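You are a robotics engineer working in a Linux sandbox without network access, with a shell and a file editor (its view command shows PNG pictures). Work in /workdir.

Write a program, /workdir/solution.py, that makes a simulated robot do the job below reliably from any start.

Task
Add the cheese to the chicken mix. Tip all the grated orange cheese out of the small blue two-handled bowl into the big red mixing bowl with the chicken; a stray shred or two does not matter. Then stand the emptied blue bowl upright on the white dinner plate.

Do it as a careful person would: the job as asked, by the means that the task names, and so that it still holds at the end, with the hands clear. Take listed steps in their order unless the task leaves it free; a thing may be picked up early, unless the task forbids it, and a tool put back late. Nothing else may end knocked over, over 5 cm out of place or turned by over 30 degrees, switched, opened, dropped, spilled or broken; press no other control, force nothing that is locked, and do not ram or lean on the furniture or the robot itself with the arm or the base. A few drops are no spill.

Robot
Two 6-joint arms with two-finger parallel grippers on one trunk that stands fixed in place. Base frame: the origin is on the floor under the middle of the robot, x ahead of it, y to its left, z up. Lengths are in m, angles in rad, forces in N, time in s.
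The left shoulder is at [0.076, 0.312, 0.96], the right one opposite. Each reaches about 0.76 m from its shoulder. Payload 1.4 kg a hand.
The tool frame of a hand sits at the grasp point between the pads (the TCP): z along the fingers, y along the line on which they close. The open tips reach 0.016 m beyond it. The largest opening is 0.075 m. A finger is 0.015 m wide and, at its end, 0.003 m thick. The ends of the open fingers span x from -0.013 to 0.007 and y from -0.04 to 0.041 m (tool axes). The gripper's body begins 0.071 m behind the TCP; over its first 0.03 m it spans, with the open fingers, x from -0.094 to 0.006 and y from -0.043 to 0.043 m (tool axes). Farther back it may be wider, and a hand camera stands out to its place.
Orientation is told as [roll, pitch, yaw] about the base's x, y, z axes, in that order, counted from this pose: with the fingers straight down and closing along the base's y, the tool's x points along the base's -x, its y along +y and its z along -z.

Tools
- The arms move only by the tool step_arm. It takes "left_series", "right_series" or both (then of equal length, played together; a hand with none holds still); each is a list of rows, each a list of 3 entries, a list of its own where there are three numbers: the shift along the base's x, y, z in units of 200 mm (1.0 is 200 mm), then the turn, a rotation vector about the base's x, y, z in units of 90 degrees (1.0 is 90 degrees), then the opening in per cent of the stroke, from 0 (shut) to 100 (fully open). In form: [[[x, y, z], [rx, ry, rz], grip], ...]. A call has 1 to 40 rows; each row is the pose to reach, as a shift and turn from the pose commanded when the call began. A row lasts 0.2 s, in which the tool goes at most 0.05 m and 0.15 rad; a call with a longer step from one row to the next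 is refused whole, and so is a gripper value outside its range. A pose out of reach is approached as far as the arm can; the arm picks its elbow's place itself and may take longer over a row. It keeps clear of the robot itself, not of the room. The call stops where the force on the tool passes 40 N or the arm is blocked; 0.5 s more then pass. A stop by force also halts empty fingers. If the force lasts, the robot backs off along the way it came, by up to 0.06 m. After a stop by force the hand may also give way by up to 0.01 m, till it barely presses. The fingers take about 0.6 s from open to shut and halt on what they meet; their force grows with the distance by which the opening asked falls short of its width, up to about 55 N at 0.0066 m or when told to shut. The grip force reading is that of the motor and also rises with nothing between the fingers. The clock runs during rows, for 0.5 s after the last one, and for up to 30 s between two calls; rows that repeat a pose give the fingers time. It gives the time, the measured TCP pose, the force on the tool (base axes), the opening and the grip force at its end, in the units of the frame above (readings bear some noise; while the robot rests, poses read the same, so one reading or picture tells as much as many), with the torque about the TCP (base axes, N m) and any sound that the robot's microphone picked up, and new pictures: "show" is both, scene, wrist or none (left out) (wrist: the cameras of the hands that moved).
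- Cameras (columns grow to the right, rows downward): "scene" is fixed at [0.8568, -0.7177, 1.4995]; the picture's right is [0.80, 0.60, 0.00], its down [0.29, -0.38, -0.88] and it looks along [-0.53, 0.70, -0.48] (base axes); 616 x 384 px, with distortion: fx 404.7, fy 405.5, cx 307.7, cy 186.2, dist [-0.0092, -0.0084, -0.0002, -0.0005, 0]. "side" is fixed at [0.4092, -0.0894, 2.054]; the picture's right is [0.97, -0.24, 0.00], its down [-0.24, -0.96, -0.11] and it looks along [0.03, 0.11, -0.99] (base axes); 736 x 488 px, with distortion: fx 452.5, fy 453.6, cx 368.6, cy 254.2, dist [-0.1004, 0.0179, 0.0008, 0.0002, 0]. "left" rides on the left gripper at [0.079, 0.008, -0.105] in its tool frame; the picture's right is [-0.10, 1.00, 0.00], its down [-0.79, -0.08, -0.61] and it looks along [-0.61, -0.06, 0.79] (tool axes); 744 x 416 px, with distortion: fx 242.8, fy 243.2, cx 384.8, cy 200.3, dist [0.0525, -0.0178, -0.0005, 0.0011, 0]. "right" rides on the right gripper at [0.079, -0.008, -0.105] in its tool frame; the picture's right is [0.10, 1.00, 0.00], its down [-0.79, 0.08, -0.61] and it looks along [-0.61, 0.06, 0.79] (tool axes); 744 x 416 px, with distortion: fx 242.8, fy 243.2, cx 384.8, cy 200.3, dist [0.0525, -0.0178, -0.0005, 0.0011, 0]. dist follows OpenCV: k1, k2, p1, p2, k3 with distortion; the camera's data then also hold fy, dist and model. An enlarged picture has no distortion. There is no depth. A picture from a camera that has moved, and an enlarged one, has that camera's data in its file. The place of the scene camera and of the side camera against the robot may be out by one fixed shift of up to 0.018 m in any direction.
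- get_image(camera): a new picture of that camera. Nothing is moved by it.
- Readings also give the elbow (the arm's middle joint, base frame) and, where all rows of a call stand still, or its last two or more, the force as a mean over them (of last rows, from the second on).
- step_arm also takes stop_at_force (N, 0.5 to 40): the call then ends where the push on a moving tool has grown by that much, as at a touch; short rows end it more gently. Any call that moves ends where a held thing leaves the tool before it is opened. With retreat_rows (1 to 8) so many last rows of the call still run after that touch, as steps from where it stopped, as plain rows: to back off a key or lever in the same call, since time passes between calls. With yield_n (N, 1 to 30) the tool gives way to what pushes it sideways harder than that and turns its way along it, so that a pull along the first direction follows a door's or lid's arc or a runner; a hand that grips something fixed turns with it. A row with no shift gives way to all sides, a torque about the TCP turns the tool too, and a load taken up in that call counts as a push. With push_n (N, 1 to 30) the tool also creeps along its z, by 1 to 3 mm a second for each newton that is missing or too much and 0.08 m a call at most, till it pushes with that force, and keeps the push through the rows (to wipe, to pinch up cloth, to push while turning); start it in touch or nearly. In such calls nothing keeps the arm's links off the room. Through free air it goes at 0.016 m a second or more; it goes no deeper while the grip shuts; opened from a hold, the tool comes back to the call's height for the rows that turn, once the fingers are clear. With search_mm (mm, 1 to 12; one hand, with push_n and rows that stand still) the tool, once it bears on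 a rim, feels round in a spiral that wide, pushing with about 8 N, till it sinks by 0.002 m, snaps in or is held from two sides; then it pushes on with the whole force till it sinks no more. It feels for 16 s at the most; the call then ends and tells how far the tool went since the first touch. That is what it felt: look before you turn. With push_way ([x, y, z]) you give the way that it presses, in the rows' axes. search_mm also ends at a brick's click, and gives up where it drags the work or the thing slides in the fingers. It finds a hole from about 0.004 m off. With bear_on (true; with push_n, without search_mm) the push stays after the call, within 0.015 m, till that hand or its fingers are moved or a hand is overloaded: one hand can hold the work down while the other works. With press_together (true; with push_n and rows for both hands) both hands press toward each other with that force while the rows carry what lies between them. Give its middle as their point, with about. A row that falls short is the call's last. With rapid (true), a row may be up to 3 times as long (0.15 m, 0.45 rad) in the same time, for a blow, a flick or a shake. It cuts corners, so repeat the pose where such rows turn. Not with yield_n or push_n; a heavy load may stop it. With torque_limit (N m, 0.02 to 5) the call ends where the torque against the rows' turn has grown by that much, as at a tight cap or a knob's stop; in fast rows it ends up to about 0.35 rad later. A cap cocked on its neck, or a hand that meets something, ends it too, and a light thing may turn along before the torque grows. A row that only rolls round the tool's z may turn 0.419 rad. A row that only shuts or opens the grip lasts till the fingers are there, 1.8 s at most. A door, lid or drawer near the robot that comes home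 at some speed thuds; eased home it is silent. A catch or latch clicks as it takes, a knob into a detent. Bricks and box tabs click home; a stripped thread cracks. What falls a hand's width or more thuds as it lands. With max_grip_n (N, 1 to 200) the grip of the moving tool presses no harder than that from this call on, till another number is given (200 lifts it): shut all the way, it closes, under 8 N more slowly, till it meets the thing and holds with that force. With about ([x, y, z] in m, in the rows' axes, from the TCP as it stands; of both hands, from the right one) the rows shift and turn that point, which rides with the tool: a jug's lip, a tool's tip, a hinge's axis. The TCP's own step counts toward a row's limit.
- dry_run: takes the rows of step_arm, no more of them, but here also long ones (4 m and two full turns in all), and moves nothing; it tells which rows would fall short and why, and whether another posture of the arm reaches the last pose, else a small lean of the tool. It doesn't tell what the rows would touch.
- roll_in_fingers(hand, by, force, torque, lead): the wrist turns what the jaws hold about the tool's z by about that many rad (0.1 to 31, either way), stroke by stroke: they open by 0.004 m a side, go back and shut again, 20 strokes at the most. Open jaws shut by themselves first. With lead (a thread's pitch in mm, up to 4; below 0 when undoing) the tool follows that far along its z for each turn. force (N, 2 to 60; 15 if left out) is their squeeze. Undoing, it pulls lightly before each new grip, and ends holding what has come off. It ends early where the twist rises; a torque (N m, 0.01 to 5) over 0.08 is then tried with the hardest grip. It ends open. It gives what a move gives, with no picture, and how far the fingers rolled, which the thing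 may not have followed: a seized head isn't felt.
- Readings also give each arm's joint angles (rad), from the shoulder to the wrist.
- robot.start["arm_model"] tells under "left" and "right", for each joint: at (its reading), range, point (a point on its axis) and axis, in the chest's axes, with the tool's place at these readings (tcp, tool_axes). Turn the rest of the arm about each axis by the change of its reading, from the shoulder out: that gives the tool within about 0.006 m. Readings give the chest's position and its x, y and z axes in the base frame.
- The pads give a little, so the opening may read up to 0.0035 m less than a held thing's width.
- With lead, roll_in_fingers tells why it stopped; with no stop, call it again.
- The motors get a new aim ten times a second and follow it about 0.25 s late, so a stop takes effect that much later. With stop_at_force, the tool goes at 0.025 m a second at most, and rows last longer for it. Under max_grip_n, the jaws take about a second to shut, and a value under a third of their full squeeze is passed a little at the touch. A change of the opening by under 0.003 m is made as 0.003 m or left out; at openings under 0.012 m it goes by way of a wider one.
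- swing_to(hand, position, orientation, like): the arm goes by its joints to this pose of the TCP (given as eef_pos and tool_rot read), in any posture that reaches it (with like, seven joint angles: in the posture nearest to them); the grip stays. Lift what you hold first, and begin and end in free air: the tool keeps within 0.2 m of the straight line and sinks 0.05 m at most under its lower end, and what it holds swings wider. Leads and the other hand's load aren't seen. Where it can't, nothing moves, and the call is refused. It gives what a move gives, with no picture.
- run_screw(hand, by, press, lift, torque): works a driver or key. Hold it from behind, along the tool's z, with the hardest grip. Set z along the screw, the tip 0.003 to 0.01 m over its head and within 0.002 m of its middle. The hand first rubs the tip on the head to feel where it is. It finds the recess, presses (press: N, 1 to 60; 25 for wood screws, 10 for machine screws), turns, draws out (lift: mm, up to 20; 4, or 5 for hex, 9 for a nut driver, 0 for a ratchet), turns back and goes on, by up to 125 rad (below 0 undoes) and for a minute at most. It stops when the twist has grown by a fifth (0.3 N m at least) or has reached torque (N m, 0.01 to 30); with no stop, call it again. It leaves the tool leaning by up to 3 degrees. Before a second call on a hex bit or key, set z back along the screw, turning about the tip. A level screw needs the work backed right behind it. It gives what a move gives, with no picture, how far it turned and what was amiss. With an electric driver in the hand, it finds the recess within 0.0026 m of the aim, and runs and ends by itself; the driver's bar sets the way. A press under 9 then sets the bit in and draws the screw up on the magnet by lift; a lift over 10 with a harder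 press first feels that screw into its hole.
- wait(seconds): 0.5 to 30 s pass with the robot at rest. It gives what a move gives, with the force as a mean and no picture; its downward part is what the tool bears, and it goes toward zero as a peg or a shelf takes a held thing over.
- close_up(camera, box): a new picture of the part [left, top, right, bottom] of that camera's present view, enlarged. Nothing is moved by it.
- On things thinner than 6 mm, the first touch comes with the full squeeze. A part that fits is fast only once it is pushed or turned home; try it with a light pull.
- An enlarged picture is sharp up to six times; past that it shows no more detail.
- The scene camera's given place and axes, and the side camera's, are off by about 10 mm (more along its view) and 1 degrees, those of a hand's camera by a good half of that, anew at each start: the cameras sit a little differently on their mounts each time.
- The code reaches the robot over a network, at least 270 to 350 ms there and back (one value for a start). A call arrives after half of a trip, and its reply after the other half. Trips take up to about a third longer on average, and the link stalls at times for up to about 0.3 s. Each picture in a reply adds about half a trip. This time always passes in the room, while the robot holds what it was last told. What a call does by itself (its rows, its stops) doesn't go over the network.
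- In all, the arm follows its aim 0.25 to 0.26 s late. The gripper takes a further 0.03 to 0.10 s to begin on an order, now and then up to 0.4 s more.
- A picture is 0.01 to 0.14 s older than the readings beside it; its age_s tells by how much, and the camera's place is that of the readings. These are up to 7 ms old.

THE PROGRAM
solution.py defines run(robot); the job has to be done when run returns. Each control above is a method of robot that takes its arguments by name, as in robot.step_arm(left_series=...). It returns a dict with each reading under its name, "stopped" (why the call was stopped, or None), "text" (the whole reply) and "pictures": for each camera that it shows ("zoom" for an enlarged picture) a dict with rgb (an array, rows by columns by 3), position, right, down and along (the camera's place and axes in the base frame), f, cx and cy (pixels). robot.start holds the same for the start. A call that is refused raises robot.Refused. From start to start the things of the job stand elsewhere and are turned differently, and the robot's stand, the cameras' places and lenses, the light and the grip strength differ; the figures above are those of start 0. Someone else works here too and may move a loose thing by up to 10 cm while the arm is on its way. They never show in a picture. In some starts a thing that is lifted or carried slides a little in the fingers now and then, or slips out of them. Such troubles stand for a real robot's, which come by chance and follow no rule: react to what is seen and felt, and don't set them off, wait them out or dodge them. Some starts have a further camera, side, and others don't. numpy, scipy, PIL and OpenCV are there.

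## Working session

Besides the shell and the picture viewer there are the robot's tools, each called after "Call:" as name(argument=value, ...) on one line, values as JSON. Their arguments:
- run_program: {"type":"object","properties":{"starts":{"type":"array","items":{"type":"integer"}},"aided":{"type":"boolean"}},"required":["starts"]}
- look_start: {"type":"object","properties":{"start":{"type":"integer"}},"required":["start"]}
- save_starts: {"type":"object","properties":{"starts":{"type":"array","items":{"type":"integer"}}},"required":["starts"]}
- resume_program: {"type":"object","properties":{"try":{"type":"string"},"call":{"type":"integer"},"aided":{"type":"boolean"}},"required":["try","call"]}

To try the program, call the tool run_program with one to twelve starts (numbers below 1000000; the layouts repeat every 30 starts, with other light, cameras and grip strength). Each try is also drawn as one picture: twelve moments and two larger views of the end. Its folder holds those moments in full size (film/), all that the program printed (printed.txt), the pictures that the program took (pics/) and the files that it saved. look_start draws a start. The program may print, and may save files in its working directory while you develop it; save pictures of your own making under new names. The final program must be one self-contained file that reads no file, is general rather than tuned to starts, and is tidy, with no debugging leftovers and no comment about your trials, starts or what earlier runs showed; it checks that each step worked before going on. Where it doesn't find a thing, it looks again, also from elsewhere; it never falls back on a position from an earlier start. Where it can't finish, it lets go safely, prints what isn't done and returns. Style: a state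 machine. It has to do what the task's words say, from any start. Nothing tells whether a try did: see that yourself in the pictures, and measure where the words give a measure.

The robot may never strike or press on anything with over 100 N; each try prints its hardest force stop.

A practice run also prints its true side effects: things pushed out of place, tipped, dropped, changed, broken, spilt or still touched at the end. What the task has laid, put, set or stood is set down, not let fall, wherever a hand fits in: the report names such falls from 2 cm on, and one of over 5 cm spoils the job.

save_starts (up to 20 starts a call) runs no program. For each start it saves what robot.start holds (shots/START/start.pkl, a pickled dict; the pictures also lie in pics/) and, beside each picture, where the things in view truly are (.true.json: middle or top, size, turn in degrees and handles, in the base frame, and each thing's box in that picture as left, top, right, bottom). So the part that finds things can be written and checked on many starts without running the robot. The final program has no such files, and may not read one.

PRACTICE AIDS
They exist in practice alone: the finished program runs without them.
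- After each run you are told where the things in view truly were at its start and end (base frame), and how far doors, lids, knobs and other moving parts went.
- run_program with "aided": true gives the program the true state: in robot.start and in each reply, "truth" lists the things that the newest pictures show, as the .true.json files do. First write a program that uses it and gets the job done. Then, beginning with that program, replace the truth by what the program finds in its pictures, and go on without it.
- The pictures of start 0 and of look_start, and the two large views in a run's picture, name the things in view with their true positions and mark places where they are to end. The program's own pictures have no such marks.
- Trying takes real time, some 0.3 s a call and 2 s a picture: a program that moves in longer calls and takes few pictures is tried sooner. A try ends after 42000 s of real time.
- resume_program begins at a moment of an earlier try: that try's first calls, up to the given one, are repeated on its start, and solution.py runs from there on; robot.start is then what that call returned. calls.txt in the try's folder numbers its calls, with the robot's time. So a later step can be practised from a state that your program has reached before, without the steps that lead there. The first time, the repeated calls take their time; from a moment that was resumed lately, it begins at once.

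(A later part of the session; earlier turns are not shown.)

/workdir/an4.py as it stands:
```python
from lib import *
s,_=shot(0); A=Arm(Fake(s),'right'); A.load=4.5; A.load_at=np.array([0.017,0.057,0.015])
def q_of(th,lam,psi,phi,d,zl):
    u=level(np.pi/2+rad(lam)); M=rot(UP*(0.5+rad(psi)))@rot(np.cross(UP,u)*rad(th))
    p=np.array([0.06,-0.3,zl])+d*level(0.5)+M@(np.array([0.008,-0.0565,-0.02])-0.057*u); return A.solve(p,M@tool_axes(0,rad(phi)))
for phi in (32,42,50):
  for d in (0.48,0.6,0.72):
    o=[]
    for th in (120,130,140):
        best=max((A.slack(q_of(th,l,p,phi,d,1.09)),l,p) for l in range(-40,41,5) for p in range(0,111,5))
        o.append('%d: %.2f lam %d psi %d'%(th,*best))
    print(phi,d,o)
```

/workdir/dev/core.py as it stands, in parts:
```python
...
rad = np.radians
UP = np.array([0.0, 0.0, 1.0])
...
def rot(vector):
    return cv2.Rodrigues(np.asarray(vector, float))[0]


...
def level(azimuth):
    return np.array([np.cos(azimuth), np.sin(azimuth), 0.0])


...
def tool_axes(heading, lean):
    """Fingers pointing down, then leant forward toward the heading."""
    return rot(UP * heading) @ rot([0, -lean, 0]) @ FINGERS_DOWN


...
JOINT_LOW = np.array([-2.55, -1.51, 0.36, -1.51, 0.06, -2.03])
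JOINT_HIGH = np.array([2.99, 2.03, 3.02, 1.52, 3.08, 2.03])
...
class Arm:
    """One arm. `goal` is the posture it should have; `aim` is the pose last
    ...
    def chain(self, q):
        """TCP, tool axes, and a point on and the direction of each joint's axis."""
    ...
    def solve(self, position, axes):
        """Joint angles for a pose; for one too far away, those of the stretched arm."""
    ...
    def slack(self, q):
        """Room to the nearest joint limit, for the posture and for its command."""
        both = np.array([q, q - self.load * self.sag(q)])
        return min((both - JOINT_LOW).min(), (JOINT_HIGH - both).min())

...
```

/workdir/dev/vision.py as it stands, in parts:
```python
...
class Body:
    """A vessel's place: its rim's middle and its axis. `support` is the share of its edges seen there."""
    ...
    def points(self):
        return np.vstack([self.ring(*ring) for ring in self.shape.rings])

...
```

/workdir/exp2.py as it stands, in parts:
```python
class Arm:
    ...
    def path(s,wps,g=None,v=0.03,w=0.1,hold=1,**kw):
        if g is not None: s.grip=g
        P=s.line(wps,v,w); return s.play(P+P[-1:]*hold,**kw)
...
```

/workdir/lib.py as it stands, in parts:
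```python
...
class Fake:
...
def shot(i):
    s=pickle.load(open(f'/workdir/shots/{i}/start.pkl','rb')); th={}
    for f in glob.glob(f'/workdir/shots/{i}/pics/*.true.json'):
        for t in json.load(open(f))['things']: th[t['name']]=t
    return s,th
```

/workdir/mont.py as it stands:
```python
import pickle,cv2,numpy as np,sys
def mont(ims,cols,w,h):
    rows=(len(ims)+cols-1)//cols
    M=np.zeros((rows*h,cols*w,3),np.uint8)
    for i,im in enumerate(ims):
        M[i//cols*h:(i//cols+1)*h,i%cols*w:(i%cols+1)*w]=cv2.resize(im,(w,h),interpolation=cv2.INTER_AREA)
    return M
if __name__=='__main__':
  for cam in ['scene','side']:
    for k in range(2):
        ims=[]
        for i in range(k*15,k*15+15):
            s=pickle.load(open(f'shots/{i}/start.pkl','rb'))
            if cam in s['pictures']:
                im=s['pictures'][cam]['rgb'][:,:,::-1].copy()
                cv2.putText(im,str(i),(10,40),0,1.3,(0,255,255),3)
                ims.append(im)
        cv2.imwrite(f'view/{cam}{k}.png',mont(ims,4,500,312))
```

```bash
cd /workdir; cat > an5.py <<'EOF'
from lib import *
s,_=shot(0); A=Arm(Fake(s),'right'); L=Arm(Fake(s),'left')
@dataclass
class Hold:
    centre: np.ndarray
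    frame: np.ndarray
    def pose(self, centre, frame):
        axes = frame @ self.frame.T
        return centre - axes @ self.centre, axes
def pinch(lean, depth, back=0.0):
    frame = tool_axes(0, lean).T
    return Hold(frame @ [back-0.008, 0.0565, depth], frame)
def load(a,h,w): a.load=w; a.load_at=h.centre-0.04*h.frame[:,2]
def margins(a,q): return np.round(np.minimum(q-JOINT_LOW,JOINT_HIGH-q),2)
if __name__=='__main__':
  for C in ([0.26,0,1.11],[0.28,0,1.14],[0.30,0,1.15],[0.28,-0.03,1.14],[0.30,-0.04,1.14]):
    for tilt in (15,25):
      for hr in (80,90,100):
        M=rot([0,-rad(tilt),0])@rot(UP*rad(hr)); C=np.array(C); o=[]
        for lean in (30,42,55):
            h=pinch(rad(lean),0.02); load(A,h,4.2); o.append(A.slack(A.solve(*h.pose(C,M))))
        A.load=0; h=pinch(rad(42),-0.05); o.append(A.slack(A.solve(*h.pose(C,M))));h=pinch(rad(42),-0.06,0.08); o.append(A.slack(A.solve(*h.pose(C,M))))
        ML=M@rot(UP*np.pi); o2=[]
        for d,b,w in ((-0.09,0.10,0),(-0.07,0.06,0),(-0.04,0,0),(0.028,0,4.2)):
            h=pinch(rad(42),d,b); load(L,h,w); o2.append(L.slack(L.solve(*h.pose(C,ML))))
        print(C,tilt,hr,np.round(o,2),np.round(o2,2))
EOF
python an5.py; python an4.py
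```

```text
[0.26 0.   1.11] 15 80 [0.39 0.66 0.96 0.37 0.28] [-0.    0.17  0.38  0.64]
[0.26 0.   1.11] 15 90 [0.3  0.55 0.83 0.25 0.13] [0.15 0.3  0.48 0.74]
[0.26 0.   1.11] 15 100 [ 0.2   0.42  0.65  0.09 -0.06] [0.25 0.38 0.55 0.81]
[0.26 0.   1.11] 25 80 [0.53 0.79 1.07 0.52 0.43] [0.18 0.33 0.52 0.77]
[0.26 0.   1.11] 25 90 [0.44 0.67 0.92 0.4  0.3 ] [0.3  0.44 0.62 0.88]
[0.26 0.   1.11] 25 100 [0.35 0.54 0.75 0.26 0.13] [0.38 0.52 0.7  0.96]
[0.28 0.   1.14] 15 80 [0.21 0.52 0.84 0.17 0.12] [-0.17  0.02  0.24  0.51]
[0.28 0.   1.14] 15 90 [ 0.1   0.39  0.68 -0.04 -0.08] [0.02 0.17 0.35 0.62]
[0.28 0.   1.14] 15 100 [-0.05  0.24  0.49 -0.23 -0.4 ] [0.14 0.27 0.43 0.7 ]
[0.28 0.   1.14] 25 80 [0.38 0.66 0.95 0.37 0.31] [0.06 0.21 0.41 0.65]
[0.28 0.   1.14] 25 90 [0.28 0.54 0.79 0.22 0.14] [0.21 0.34 0.52 0.77]
[0.28 0.   1.14] 25 100 [ 0.16  0.38  0.6   0.02 -0.1 ] [0.31 0.44 0.6  0.86]
[0.3  0.   1.15] 15 80 [0.11 0.45 0.78 0.01 0.03] [-0.28 -0.06  0.18  0.46]
[0.3  0.   1.15] 15 90 [-0.06  0.31  0.62 -0.16 -0.32] [-0.05  0.11  0.3   0.58]
[0.3  0.   1.15] 15 100 [-0.23  0.12  0.4  -0.23 -0.39] [0.1  0.23 0.38 0.67]
[0.3  0.   1.15] 25 80 [0.32 0.61 0.91 0.3  0.26] [0.   0.16 0.36 0.61]
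[0.3  0.   1.15] 25 90 [0.2  0.47 0.74 0.11 0.06] [0.18 0.31 0.48 0.74]
[0.3  0.   1.15] 25 100 [ 0.04  0.3   0.53 -0.16 -0.31] [0.3  0.42 0.57 0.84]
[ 0.28 -0.03  1.14] 15 80 [0.23 0.5  0.8  0.17 0.07] [-0.12  0.06  0.26  0.54]
[ 0.28 -0.03  1.14] 15 90 [ 0.13  0.38  0.64  0.01 -0.13] [0.06 0.2  0.36 0.64]
[ 0.28 -0.03  1.14] 15 100 [ 0.01  0.23  0.44 -0.28 -0.47] [0.17 0.29 0.43 0.72]
[ 0.28 -0.03  1.14] 25 80 [0.4  0.65 0.92 0.36 0.27] [0.1  0.25 0.42 0.68]
[ 0.28 -0.03  1.14] 25 90 [0.3  0.52 0.75 0.23 0.1 ] [0.25 0.37 0.53 0.79]
[ 0.28 -0.03  1.14] 25 100 [ 0.19  0.38  0.56  0.05 -0.13] [0.35 0.47 0.61 0.88]
[ 0.3  -0.04  1.14] 15 80 [0.21 0.48 0.77 0.14 0.04] [-0.13  0.04  0.24  0.53]
[ 0.3  -0.04  1.14] 15 90 [ 0.1   0.35  0.6  -0.06 -0.2 ] [0.06 0.2  0.35 0.64]
[ 0.3  -0.04  1.14] 15 100 [-0.03  0.18  0.38 -0.3  -0.48] [0.19 0.3  0.43 0.72]
[ 0.3  -0.04  1.14] 25 80 [0.39 0.64 0.9  0.35 0.25] [0.11 0.25 0.42 0.68]
[ 0.3  -0.04  1.14] 25 90 [0.29 0.5  0.73 0.2  0.07] [0.27 0.39 0.54 0.8 ]
[ 0.3  -0.04  1.14] 25 100 [ 0.18  0.35  0.51  0.01 -0.19] [0.38 0.49 0.62 0.89]
32 0.48 ['120: 0.20 lam -10 psi 95', '130: -0.02 lam -20 psi 105', '140: -0.26 lam -30 psi 20']
32 0.6 ['120: 0.26 lam -10 psi 100', '130: 0.05 lam -20 psi 110', '140: -0.14 lam -25 psi 110']
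32 0.72 ['120: 0.45 lam -5 psi 105', '130: 0.26 lam -10 psi 100', '140: 0.11 lam 30 psi 10']
42 0.48 ['120: 0.24 lam -15 psi 110', '130: 0.06 lam -20 psi 110', '140: -0.15 lam -25 psi 110']
42 0.6 ['120: 0.27 lam -10 psi 105', '130: 0.10 lam -10 psi 90', '140: -0.07 lam -20 psi 105']
42 0.72 ['120: 0.47 lam -5 psi 100', '130: 0.31 lam -10 psi 105', '140: 0.15 lam -15 psi 105']
50 0.48 ['120: 0.24 lam -5 psi 85', '130: 0.10 lam -15 psi 100', '140: -0.09 lam -15 psi 90']
50 0.6 ['120: 0.32 lam -10 psi 105', '130: 0.15 lam -15 psi 105', '140: -0.01 lam -20 psi 110']
50 0.72 ['120: 0.47 lam 5 psi 75', '130: 0.39 lam -10 psi 105', '140: 0.20 lam -15 psi 110']
```

```bash
cd /workdir; cat > an6.py <<'EOF'
from an5 import *
def q_of(th,lam,psi,phi,d,zl,az=0.5):
    h=pinch(rad(phi),0.02); load(A,h,5.0)
    u=level(np.pi/2+rad(lam)); M=rot(UP*(az+rad(psi)))@rot(np.cross(UP,u)*rad(th))
    while True:
        lip=np.array([0.06,-0.3,zl])+d*level(az)
        q=A.solve(*h.pose(lip-0.057*M@u,M))
        if q[2]>0.6 or d<0.3: return q,d
        d-=0.01
TH=[0,20,35,50,65,80,95,110,120,130]; ZL=np.interp(TH,[0,35,50,65,80,100,120,140],[1.14,1.125,1.11,1.095,1.08,1.075,1.08,1.10])
LA=list(range(-30,61,15)); PS=list(range(-45,121,15))
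for th,zl in zip(TH,ZL):
    print('theta',th,'   psi',PS)
    for l in LA:
        row=[]
        for p in PS:
            w=9
            for phi in (42,):
                for d in (0.48,0.6,0.72):
                    q,dd=q_of(th,l,p,phi,d,zl); w=min(w,A.slack(q)-(max(d-dd-0.02,0))*10)
            row.append(w)
        print('  lam %3d'%l,' '.join('%5.2f'%w if w>-0.1 else '    .' for w in row))
EOF
python an6.py; python - <<'EOF'
import sys; sys.path.insert(0,'/workdir')
from lib import *
D=[]
for i in range(30):
    s,T=shot(i); c=T['mixing bowl']['centre']; b=T['cheese bowl']['centre']; D.append(round(np.hypot(c[0]-0.06,c[1]+0.3),2))
print(sorted(D))
EOF
```

```text
theta 0    psi [-45, -30, -15, 0, 15, 30, 45, 60, 75, 90, 105, 120]
  lam -30     .     .     .     .     .     .     .     .     .     .     .     .
  lam -15     .     .     .     .     .     .     .     .     .     .     .     .
  lam   0     .     .     .     .     .     .     .     .     .     .     .     .
  lam  15     .     .     .     .     .     .     .     .     .     .     .     .
  lam  30     .     .     .     .     .     .     .     .     .     .     .     .
  lam  45     .     .     .     .     .     .     .     .     .     .     .     .
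  lam  60     .     .     .     .     .     .     .     .     .     .     .     .
theta 20    psi [-45, -30, -15, 0, 15, 30, 45, 60, 75, 90, 105, 120]
  lam -30     .     .     .     .     .     .     .     .     .     .     .     .
  lam -15     .     .     .     .     .     .     .     .     .     .     .     .
  lam   0     .     .     .     .     .     .     .     .     .     .     .     .
  lam  15     .     .     .     .     .     .     .     .     .     .     .     .
  lam  30     .     .     .     .     .     .     .     .     .     .     .     .
  lam  45     .     .     .     .     .     .     .     .     .     .     .     .
  lam  60     .     .     .     .     .     .     .     .     .     .     .     .
theta 35    psi [-45, -30, -15, 0, 15, 30, 45, 60, 75, 90, 105, 120]
  lam -30     .     .     .     .     .     .     .     .     .     .     .     .
  lam -15     .     .     .     .     .     .     .     .     .     .     .     .
  lam   0     .     .     .     .     .     .     .     .     .     .     .     .
  lam  15     .     .     .     .     .     .     .     .     .     .     .     .
  lam  30     .     .     .     .     .     .     .     .     .     .     .     .
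  lam  45     .     .     .     .     .     .     .     .     .     .     .     .
  lam  60     .     .     .     .     .     .     .     .     .     .     .     .
theta 50    psi [-45, -30, -15, 0, 15, 30, 45, 60, 75, 90, 105, 120]
  lam -30     .     .     .     .     .     .     .     .     .     .     .     .
  lam -15     .     .     .     .     .     .     .     .     .     .     .     .
  lam   0     .     .     .     .     .     .     .     .     .     .     .     .
  lam  15     .     .     .     .     .     .     .     .     .     .     .     .
  lam  30     .     .     .     .     .     .     .     .     .     .     .     .
  lam  45     .     .     .     .     .     .     .     .     .     .     .     .
  lam  60     .     .     .     .     .     .     .     .     .     .     .     .
theta 65    psi [-45, -30, -15, 0, 15, 30, 45, 60, 75, 90, 105, 120]
  lam -30     .     .     .     .     .     .     .     .     .     .     .     .
  lam -15     .     .     .     .     .     .     .     .     .     .     .     .
  lam   0     .     .     .     .     .     .     .     .     .     .     .     .
  lam  15     .     .     .     .     .     .     .     .     .     .     .     .
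  lam  30     .     .     .     .     .     .     .     .     .     .     .     .
  lam  45     .     .  0.01  0.07  0.01 -0.09     .     .     .     .     .     .
  lam  60     .  0.13  0.24  0.24  0.12     .     .     .     .     .     .     .
theta 80    psi [-45, -30, -15, 0, 15, 30, 45, 60, 75, 90, 105, 120]
  lam -30     .     .     .     .     .     .     .     .     .     .     .     .
  lam -15     .     .     .     .     .     .     .     .     .     .     .     .
  lam   0     .     .     .     .     .     .     .     .     .     .     .     .
  lam  15     .     .     .     . -0.05  0.10  0.12  0.01     .     .     .     .
  lam  30     .     . -0.07  0.19  0.33  0.34  0.21 -0.04     .     .     .     .
  lam  45     .  0.06  0.30  0.21  0.23  0.36  0.11     .     .     .     .     .
  lam  60     . -0.04  0.09  0.14  0.14  0.09     .     .     .     .     .     .
theta 95    psi [-45, -30, -15, 0, 15, 30, 45, 60, 75, 90, 105, 120]
  lam -30     .     .     .     .     .     .     .     .     .     .     .     .
  lam -15     .     .     .     .     .     .     .     .  0.05  0.01     .     .
  lam   0     .     .     .     .     .  0.02  0.27  0.27  0.21  0.18 -0.07     .
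  lam  15     .     .     . -0.05  0.27  0.27  0.37  0.26  0.25 -0.07     .     .
  lam  30     .     .  0.07  0.19  0.24  0.23  0.16  0.01     .     .     .     .
  lam  45     .     .     . -0.08 -0.06     .     .     .     .     .     .     .
  lam  60     .     .     .     .     .     .     .     .     .     .     .     .
theta 110    psi [-45, -30, -15, 0, 15, 30, 45, 60, 75, 90, 105, 120]
  lam -30     .     .     .     .     .     .     .     .     .     .     .     .
  lam -15     .     .     .     .     .     .     . -0.04  0.00  0.04  0.09  0.19
  lam   0     .     .     .     .     .  0.02  0.13  0.23  0.34  0.23     .     .
  lam  15     .     .     .     .  0.12  0.15  0.13  0.03     .     .     .     .
  lam  30     .     .     .     .     .     .     .     .     .     .     .     .
  lam  45     .     .     .     .     .     .     .     .     .     .     .     .
  lam  60     .     .     .     .     .     .     .     .     .     .     .     .
theta 120    psi [-45, -30, -15, 0, 15, 30, 45, 60, 75, 90, 105, 120]
  lam -30     .     .     .     .     .     .     .     .     .     .     .     .
  lam -15     .     .     .     .     .     .     .     .     . -0.01  0.11 -0.09
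  lam   0     .     .     .     .     .     . -0.03  0.13  0.07     .     .     .
  lam  15     .     .     .     .     .     .     .     .     .     .     .     .
  lam  30     .     .     .     .     .     .     .     .     .     .     .     .
  lam  45     .     .     .     .     .     .     .     .     .     .     .     .
  lam  60     .     .     .     .     .     .     .     .     .     .     .     .
theta 130    psi [-45, -30, -15, 0, 15, 30, 45, 60, 75, 90, 105, 120]
  lam -30     .     .     .     .     .     .     .     .     .     .     .     .
  lam -15     .     .     .     .     .     .     .     .     . -0.05 -0.08     .
  lam   0     .     .     .     .     .     .     . -0.09     .     .     .     .
  lam  15     .     .     .     .     .     .     .     .     .     .     .     .
  lam  30     .     .     .     .     .     .     .     .     .     .     .     .
  lam  45     .     .     .     .     .     .     .     .     .     .     .     .
  lam  60     .     .     .     .     .     .     .     .     .     .     .     .
[np.float64(0.5), np.float64(0.53), np.float64(0.56), np.float64(0.56), np.float64(0.56), np.float64(0.58), np.float64(0.58), np.float64(0.6), np.float64(0.6), np.float64(0.6), np.float64(0.6), np.float64(0.6), np.float64(0.6), np.float64(0.6), np.float64(0.61), np.float64(0.61), np.float64(0.62), np.float64(0.62), np.float64(0.62), np.float64(0.65), np.float64(0.65), np.float64(0.65), np.float64(0.65), np.float64(0.69), np.float64(0.69), np.float64(0.69), np.float64(0.69), np.float64(0.69), np.float64(0.7), np.float64(0.71)]
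```

```bash
cd /workdir; cat > an7.py <<'EOF'
from an5 import *
T=np.array([[0,45,-30,1.15],[35,45,-20,1.13],[50,45,-10,1.115],[65,45,0,1.10],[80,35,15,1.085],[95,15,45,1.08],[110,0,72,1.08],[120,-5,85,1.085],[130,-10,92,1.09],[140,-15,100,1.095]])
def q_of(th,phi,d,az=0.5):
    lam,psi,zl=[np.interp(th,T[:,0],T[:,k]) for k in (1,2,3)]
    h=pinch(rad(phi),0.02); load(A,h,6.3 if th<100 else 4.5)
    u=level(np.pi/2+rad(lam)); M=rot(UP*(az+rad(psi)))@rot(np.cross(UP,u)*rad(th)); d0=d
    while True:
        lip=np.array([0.06,-0.3,zl])+d*level(az)
        q=A.solve(*h.pose(lip-0.057*M@u,M))
        if q[2]>0.6 or d<0.3: break
        d-=0.005
    b=Body(CHEESE_BOWL,lip-0.057*M@u,M[:,2]); c=np.array([0.06,-0.3,0])+d0*level(az)
    p,R,pts,_=A.chain(q)
    hand=np.array([[x,y,z] for x in (-0.094,0.006) for y in (-0.043,0.043) for z in (-0.071,-0.10)]+[[0.1,y,-0.105] for y in (-0.03,0.03)])@R.T+p
    hand=np.vstack([hand,pts[3:5]-0.04*UP])
    low=min(P[2]+max(0,np.hypot(*(P-c)[:2])-0.16) for P in hand)
    return q,d0-d,b.points()[:,2].min(),low
for phi in (32,42,52):
  for d in (0.45,0.52,0.6,0.72,0.8):
    print(phi,d); last=None
    rows=[q_of(th,phi,d)+(A.slack(q_of(th,phi,d)[0]),) for th in range(0,141,10)]
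    print('   slack',' '.join('%5.2f'%r[4] for r in rows))
    if phi==42:
      print('   short',' '.join('%5.2f'%r[1] for r in rows))
      print('   bowl ',' '.join('%5.2f'%r[2] for r in rows))
      print('   hand ',' '.join('%5.2f'%r[3] for r in rows))
      print('   dq   ',' '.join('%5.2f'%np.abs(a[0]-b[0]).max() for a,b in zip(rows,rows[1:])))
EOF
python an7.py
```

```text
32 0.45
   slack  0.04  0.13  0.26  0.53  0.83  0.91  0.98  1.01  0.77  0.67  0.50  0.30  0.14 -0.16 -0.48
32 0.52
   slack  0.04  0.13  0.26  0.22  0.33  0.76  1.00  1.03  0.77  0.66  0.50  0.31  0.14 -0.12 -0.39
32 0.6
   slack  0.04  0.13  0.26  0.22  0.27  0.28  0.54  0.85  0.87  0.74  0.50  0.31  0.23 -0.01 -0.24
32 0.72
   slack  0.04  0.13  0.26  0.22  0.27  0.28  0.25  0.21  0.27  0.24  0.41  0.31  0.24  0.14  0.07
32 0.8
   slack  0.04  0.13  0.26  0.22  0.27  0.28  0.25  0.21  0.27  0.24  0.27  0.27  0.24  0.14  0.07
42 0.45
   slack  0.33  0.49  0.69  0.93  0.95  1.02  1.02  0.76  0.57  0.56  0.52  0.33  0.19 -0.07 -0.37
   short  0.00  0.00  0.00  0.00  0.00  0.00  0.00  0.00  0.00  0.00  0.00  0.00  0.00  0.00  0.00
   bowl   1.08  1.07  1.07  1.07  1.07  1.07  1.07  1.07  1.07  1.08  1.08  1.08  1.08  1.09  1.09
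   hand   1.14  1.13  1.12  1.11  1.10  1.09  1.08  1.08  1.08  1.11  1.12  1.11  1.09  1.07  1.05
   dq     0.16  0.20  0.24  0.29  0.32  0.31  0.25  0.19  0.24  0.22  0.19  0.27  0.26  0.31
42 0.52
   slack  0.25  0.24  0.24  0.52  0.81  1.03  1.03  0.77  0.57  0.55  0.52  0.32  0.20 -0.03 -0.29
   short  0.05  0.03  0.01  0.00  0.00  0.00  0.00  0.00  0.00  0.00  0.00  0.00  0.00  0.00  0.00
   bowl   1.08  1.07  1.07  1.07  1.07  1.07  1.07  1.07  1.07  1.08  1.08  1.08  1.08  1.09  1.09
   hand   1.15  1.13  1.12  1.11  1.10  1.09  1.08  1.08  1.08  1.11  1.12  1.11  1.09  1.07  1.05
   dq     0.12  0.16  0.30  0.34  0.35  0.33  0.26  0.19  0.24  0.23  0.19  0.25  0.23  0.26
42 0.6
   slack  0.25  0.24  0.24  0.27  0.24  0.54  0.84  0.86  0.66  0.63  0.52  0.32  0.26  0.08 -0.14
   short  0.13  0.11  0.09  0.06  0.02  0.00  0.00  0.00  0.00  0.00  0.00  0.00  0.00  0.00  0.00
   bowl   1.08  1.07  1.07  1.07  1.07  1.07  1.07  1.07  1.07  1.08  1.08  1.08  1.08  1.09  1.09
   hand   1.18  1.18  1.16  1.12  1.10  1.09  1.08  1.08  1.08  1.11  1.12  1.11  1.09  1.07  1.05
   dq     0.12  0.16  0.21  0.24  0.39  0.38  0.28  0.20  0.24  0.23  0.19  0.23  0.21  0.23
42 0.72
   slack  0.25  0.24  0.24  0.27  0.24  0.25  0.28  0.23  0.24  0.25  0.45  0.32  0.25  0.14  0.07
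   short  0.25  0.23  0.21  0.18  0.14  0.10  0.06  0.03  0.01  0.00  0.00  0.00  0.00  0.00  0.00
   bowl   1.08  1.07  1.07  1.07  1.07  1.07  1.07  1.07  1.07  1.08  1.08  1.08  1.08  1.09  1.09
   hand   1.30  1.28  1.26  1.22  1.18  1.14  1.09  1.08  1.08  1.11  1.12  1.11  1.09  1.07  1.05
   dq     0.12  0.16  0.21  0.24  0.27  0.27  0.18  0.18  0.24  0.23  0.19  0.23  0.20  0.20
42 0.8
   slack  0.25  0.24  0.24  0.27  0.24  0.25  0.28  0.23  0.24  0.25  0.23  0.22  0.23  0.14  0.06
   short  0.33  0.31  0.29  0.26  0.22  0.18  0.14  0.11  0.09  0.08  0.07  0.05  0.04  0.04  0.03
   bowl   1.08  1.07  1.07  1.07  1.07  1.07  1.07  1.07  1.07  1.08  1.08  1.08  1.08  1.09  1.09
   hand   1.38  1.36  1.33  1.30  1.26  1.21  1.16  1.13  1.12  1.13  1.13  1.12  1.10  1.08  1.05
   dq     0.12  0.16  0.21  0.24  0.27  0.27  0.18  0.18  0.24  0.23  0.20  0.18  0.19  0.14
52 0.45
   slack  0.68  0.85  1.05  1.01  1.04  1.03  0.74  0.52  0.37  0.43  0.50  0.35  0.22  0.02 -0.26
52 0.52
   slack  0.37  0.55  0.73  0.92  1.04  1.04  0.75  0.53  0.38  0.43  0.50  0.34  0.26  0.07 -0.16
52 0.6
   slack  0.25  0.24  0.24  0.28  0.61  0.85  0.85  0.62  0.48  0.52  0.55  0.33  0.26  0.15 -0.01
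52 0.72
   slack  0.25  0.24  0.24  0.28  0.21  0.29  0.22  0.27  0.24  0.30  0.40  0.32  0.24  0.12  0.04
52 0.8
   slack  0.25  0.24  0.24  0.28  0.21  0.29  0.22  0.27  0.24  0.21  0.24  0.22  0.24  0.12  0.03
```

```bash
cd /workdir; cat > an8.py <<'EOF'
from an5 import *
def best(th,lam,psi,phi,zl,az=0.5):
    h=pinch(rad(phi),0.02); load(A,h,6.3)
    u=level(np.pi/2+rad(lam)); M=rot(UP*(az+rad(psi)))@rot(np.cross(UP,u)*rad(th)); d=0.85
    while True:
        lip=np.array([0.06,-0.3,zl])+d*level(az)
        q=A.solve(*h.pose(lip-0.057*M@u,M))
        if q[2]>0.6 or d<0.3: break
        d-=0.005
    return d,A.slack(q)
PS=list(range(-60,46,15))
for phi in (42,50):
 for th,zl in ((35,1.12),(50,1.105),(65,1.09)):
    print('phi',phi,'theta',th,PS)
    for l in (15,30,45,60,75):
        print('  lam',l,' '.join('%.2f/%5.2f'%best(th,l,p,phi,zl) for p in PS))
EOF
python an8.py
```

```text
phi 42 theta 35 [-60, -45, -30, -15, 0, 15, 30, 45]
  lam 15 0.37/-0.71 0.43/-0.15 0.48/ 0.23 0.51/ 0.22 0.51/ 0.24 0.51/ 0.23 0.49/ 0.22 0.47/ 0.23
  lam 30 0.41/-0.49 0.49/ 0.17 0.53/ 0.24 0.54/ 0.25 0.54/ 0.26 0.53/ 0.25 0.51/ 0.25 0.49/ 0.22
  lam 45 0.46/-0.12 0.53/ 0.27 0.56/ 0.25 0.57/ 0.23 0.57/ 0.23 0.55/ 0.24 0.53/ 0.27 0.50/ 0.27
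  lam 60 0.52/ 0.23 0.57/ 0.21 0.59/ 0.26 0.59/ 0.22 0.58/ 0.24 0.56/ 0.28 0.54/ 0.28 0.51/ 0.25
  lam 75 0.56/ 0.27 0.59/ 0.26 0.60/ 0.28 0.60/ 0.26 0.59/ 0.24 0.57/ 0.24 0.55/ 0.21 0.51/ 0.25
phi 42 theta 50 [-60, -45, -30, -15, 0, 15, 30, 45]
  lam 15 0.34/-1.13 0.40/-0.39 0.49/ 0.26 0.54/ 0.24 0.56/ 0.25 0.56/ 0.27 0.56/ 0.28 0.55/ 0.22
  lam 30 0.38/-1.02 0.51/ 0.17 0.57/ 0.23 0.59/ 0.22 0.60/ 0.21 0.60/ 0.26 0.59/ 0.24 0.57/ 0.23
  lam 45 0.45/-0.37 0.59/ 0.24 0.61/ 0.28 0.63/ 0.25 0.63/ 0.27 0.62/ 0.21 0.60/ 0.25 0.58/ 0.25
  lam 60 0.60/ 0.10 0.63/ 0.27 0.64/ 0.28 0.65/ 0.21 0.65/ 0.22 0.63/ 0.24 0.61/ 0.28 0.58/ 0.23
  lam 75 0.63/ 0.23 0.65/ 0.24 0.66/ 0.25 0.66/ 0.26 0.65/ 0.27 0.64/ 0.21 0.61/ 0.29 0.58/ 0.28
phi 42 theta 65 [-60, -45, -30, -15, 0, 15, 30, 45]
  lam 15 0.34/-1.51 0.37/-1.04 0.53/ 0.17 0.58/ 0.25 0.60/ 0.29 0.62/ 0.22 0.63/ 0.22 0.62/ 0.21
  lam 30 0.39/-1.73 0.58/ 0.08 0.61/ 0.24 0.64/ 0.23 0.65/ 0.24 0.66/ 0.25 0.65/ 0.25 0.64/ 0.25
  lam 45 0.54/-0.34 0.63/ 0.22 0.66/ 0.22 0.67/ 0.26 0.68/ 0.22 0.68/ 0.25 0.66/ 0.26 0.64/ 0.21
  lam 60 0.62/ 0.20 0.66/ 0.24 0.68/ 0.27 0.69/ 0.29 0.69/ 0.28 0.68/ 0.26 0.66/ 0.24 0.63/ 0.25
  lam 75 0.65/ 0.27 0.68/ 0.26 0.70/ 0.29 0.70/ 0.28 0.70/ 0.25 0.68/ 0.28 0.65/ 0.25 0.62/ 0.27
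phi 50 theta 35 [-60, -45, -30, -15, 0, 15, 30, 45]
  lam 15 0.41/-0.56 0.49/ 0.14 0.54/ 0.24 0.55/ 0.28 0.56/ 0.22 0.54/ 0.27 0.52/ 0.24 0.49/ 0.24
  lam 30 0.46/-0.22 0.55/ 0.22 0.58/ 0.26 0.59/ 0.25 0.58/ 0.26 0.57/ 0.26 0.54/ 0.27 0.51/ 0.24
  lam 45 0.53/ 0.14 0.59/ 0.26 0.61/ 0.26 0.61/ 0.23 0.60/ 0.26 0.59/ 0.22 0.56/ 0.28 0.53/ 0.24
  lam 60 0.58/ 0.20 0.62/ 0.22 0.63/ 0.25 0.63/ 0.24 0.62/ 0.23 0.60/ 0.24 0.57/ 0.29 0.54/ 0.25
  lam 75 0.61/ 0.27 0.63/ 0.23 0.64/ 0.27 0.64/ 0.23 0.62/ 0.27 0.60/ 0.26 0.58/ 0.22 0.54/ 0.28
phi 50 theta 50 [-60, -45, -30, -15, 0, 15, 30, 45]
  lam 15 0.37/-1.06 0.48/ 0.12 0.55/ 0.26 0.58/ 0.26 0.60/ 0.21 0.60/ 0.21 0.58/ 0.28 0.56/ 0.27
  lam 30 0.41/-0.88 0.58/ 0.23 0.61/ 0.26 0.63/ 0.27 0.63/ 0.25 0.63/ 0.22 0.61/ 0.27 0.58/ 0.27
  lam 45 0.61/ 0.07 0.63/ 0.25 0.65/ 0.21 0.66/ 0.27 0.66/ 0.23 0.64/ 0.27 0.62/ 0.24 0.59/ 0.27
  lam 60 0.64/ 0.19 0.66/ 0.28 0.67/ 0.24 0.68/ 0.21 0.67/ 0.27 0.65/ 0.24 0.63/ 0.24 0.60/ 0.24
  lam 75 0.65/ 0.28 0.67/ 0.28 0.68/ 0.27 0.68/ 0.27 0.67/ 0.26 0.65/ 0.26 0.63/ 0.23 0.59/ 0.29
phi 50 theta 65 [-60, -45, -30, -15, 0, 15, 30, 45]
  lam 15 0.37/-1.56 0.49/-0.04 0.58/ 0.26 0.62/ 0.21 0.64/ 0.22 0.65/ 0.20 0.64/ 0.26 0.63/ 0.22
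  lam 30 0.46/-1.00 0.62/ 0.22 0.64/ 0.28 0.66/ 0.29 0.68/ 0.22 0.68/ 0.22 0.67/ 0.21 0.64/ 0.28
  lam 45 0.60/ 0.18 0.65/ 0.26 0.68/ 0.28 0.69/ 0.28 0.70/ 0.25 0.69/ 0.29 0.67/ 0.22 0.64/ 0.26
  lam 60 0.63/ 0.24 0.68/ 0.23 0.70/ 0.28 0.71/ 0.26 0.70/ 0.29 0.69/ 0.29 0.66/ 0.29 0.63/ 0.22
  lam 75 0.65/ 0.23 0.69/ 0.21 0.71/ 0.25 0.71/ 0.23 0.70/ 0.25 0.68/ 0.25 0.65/ 0.26 0.61/ 0.29
```

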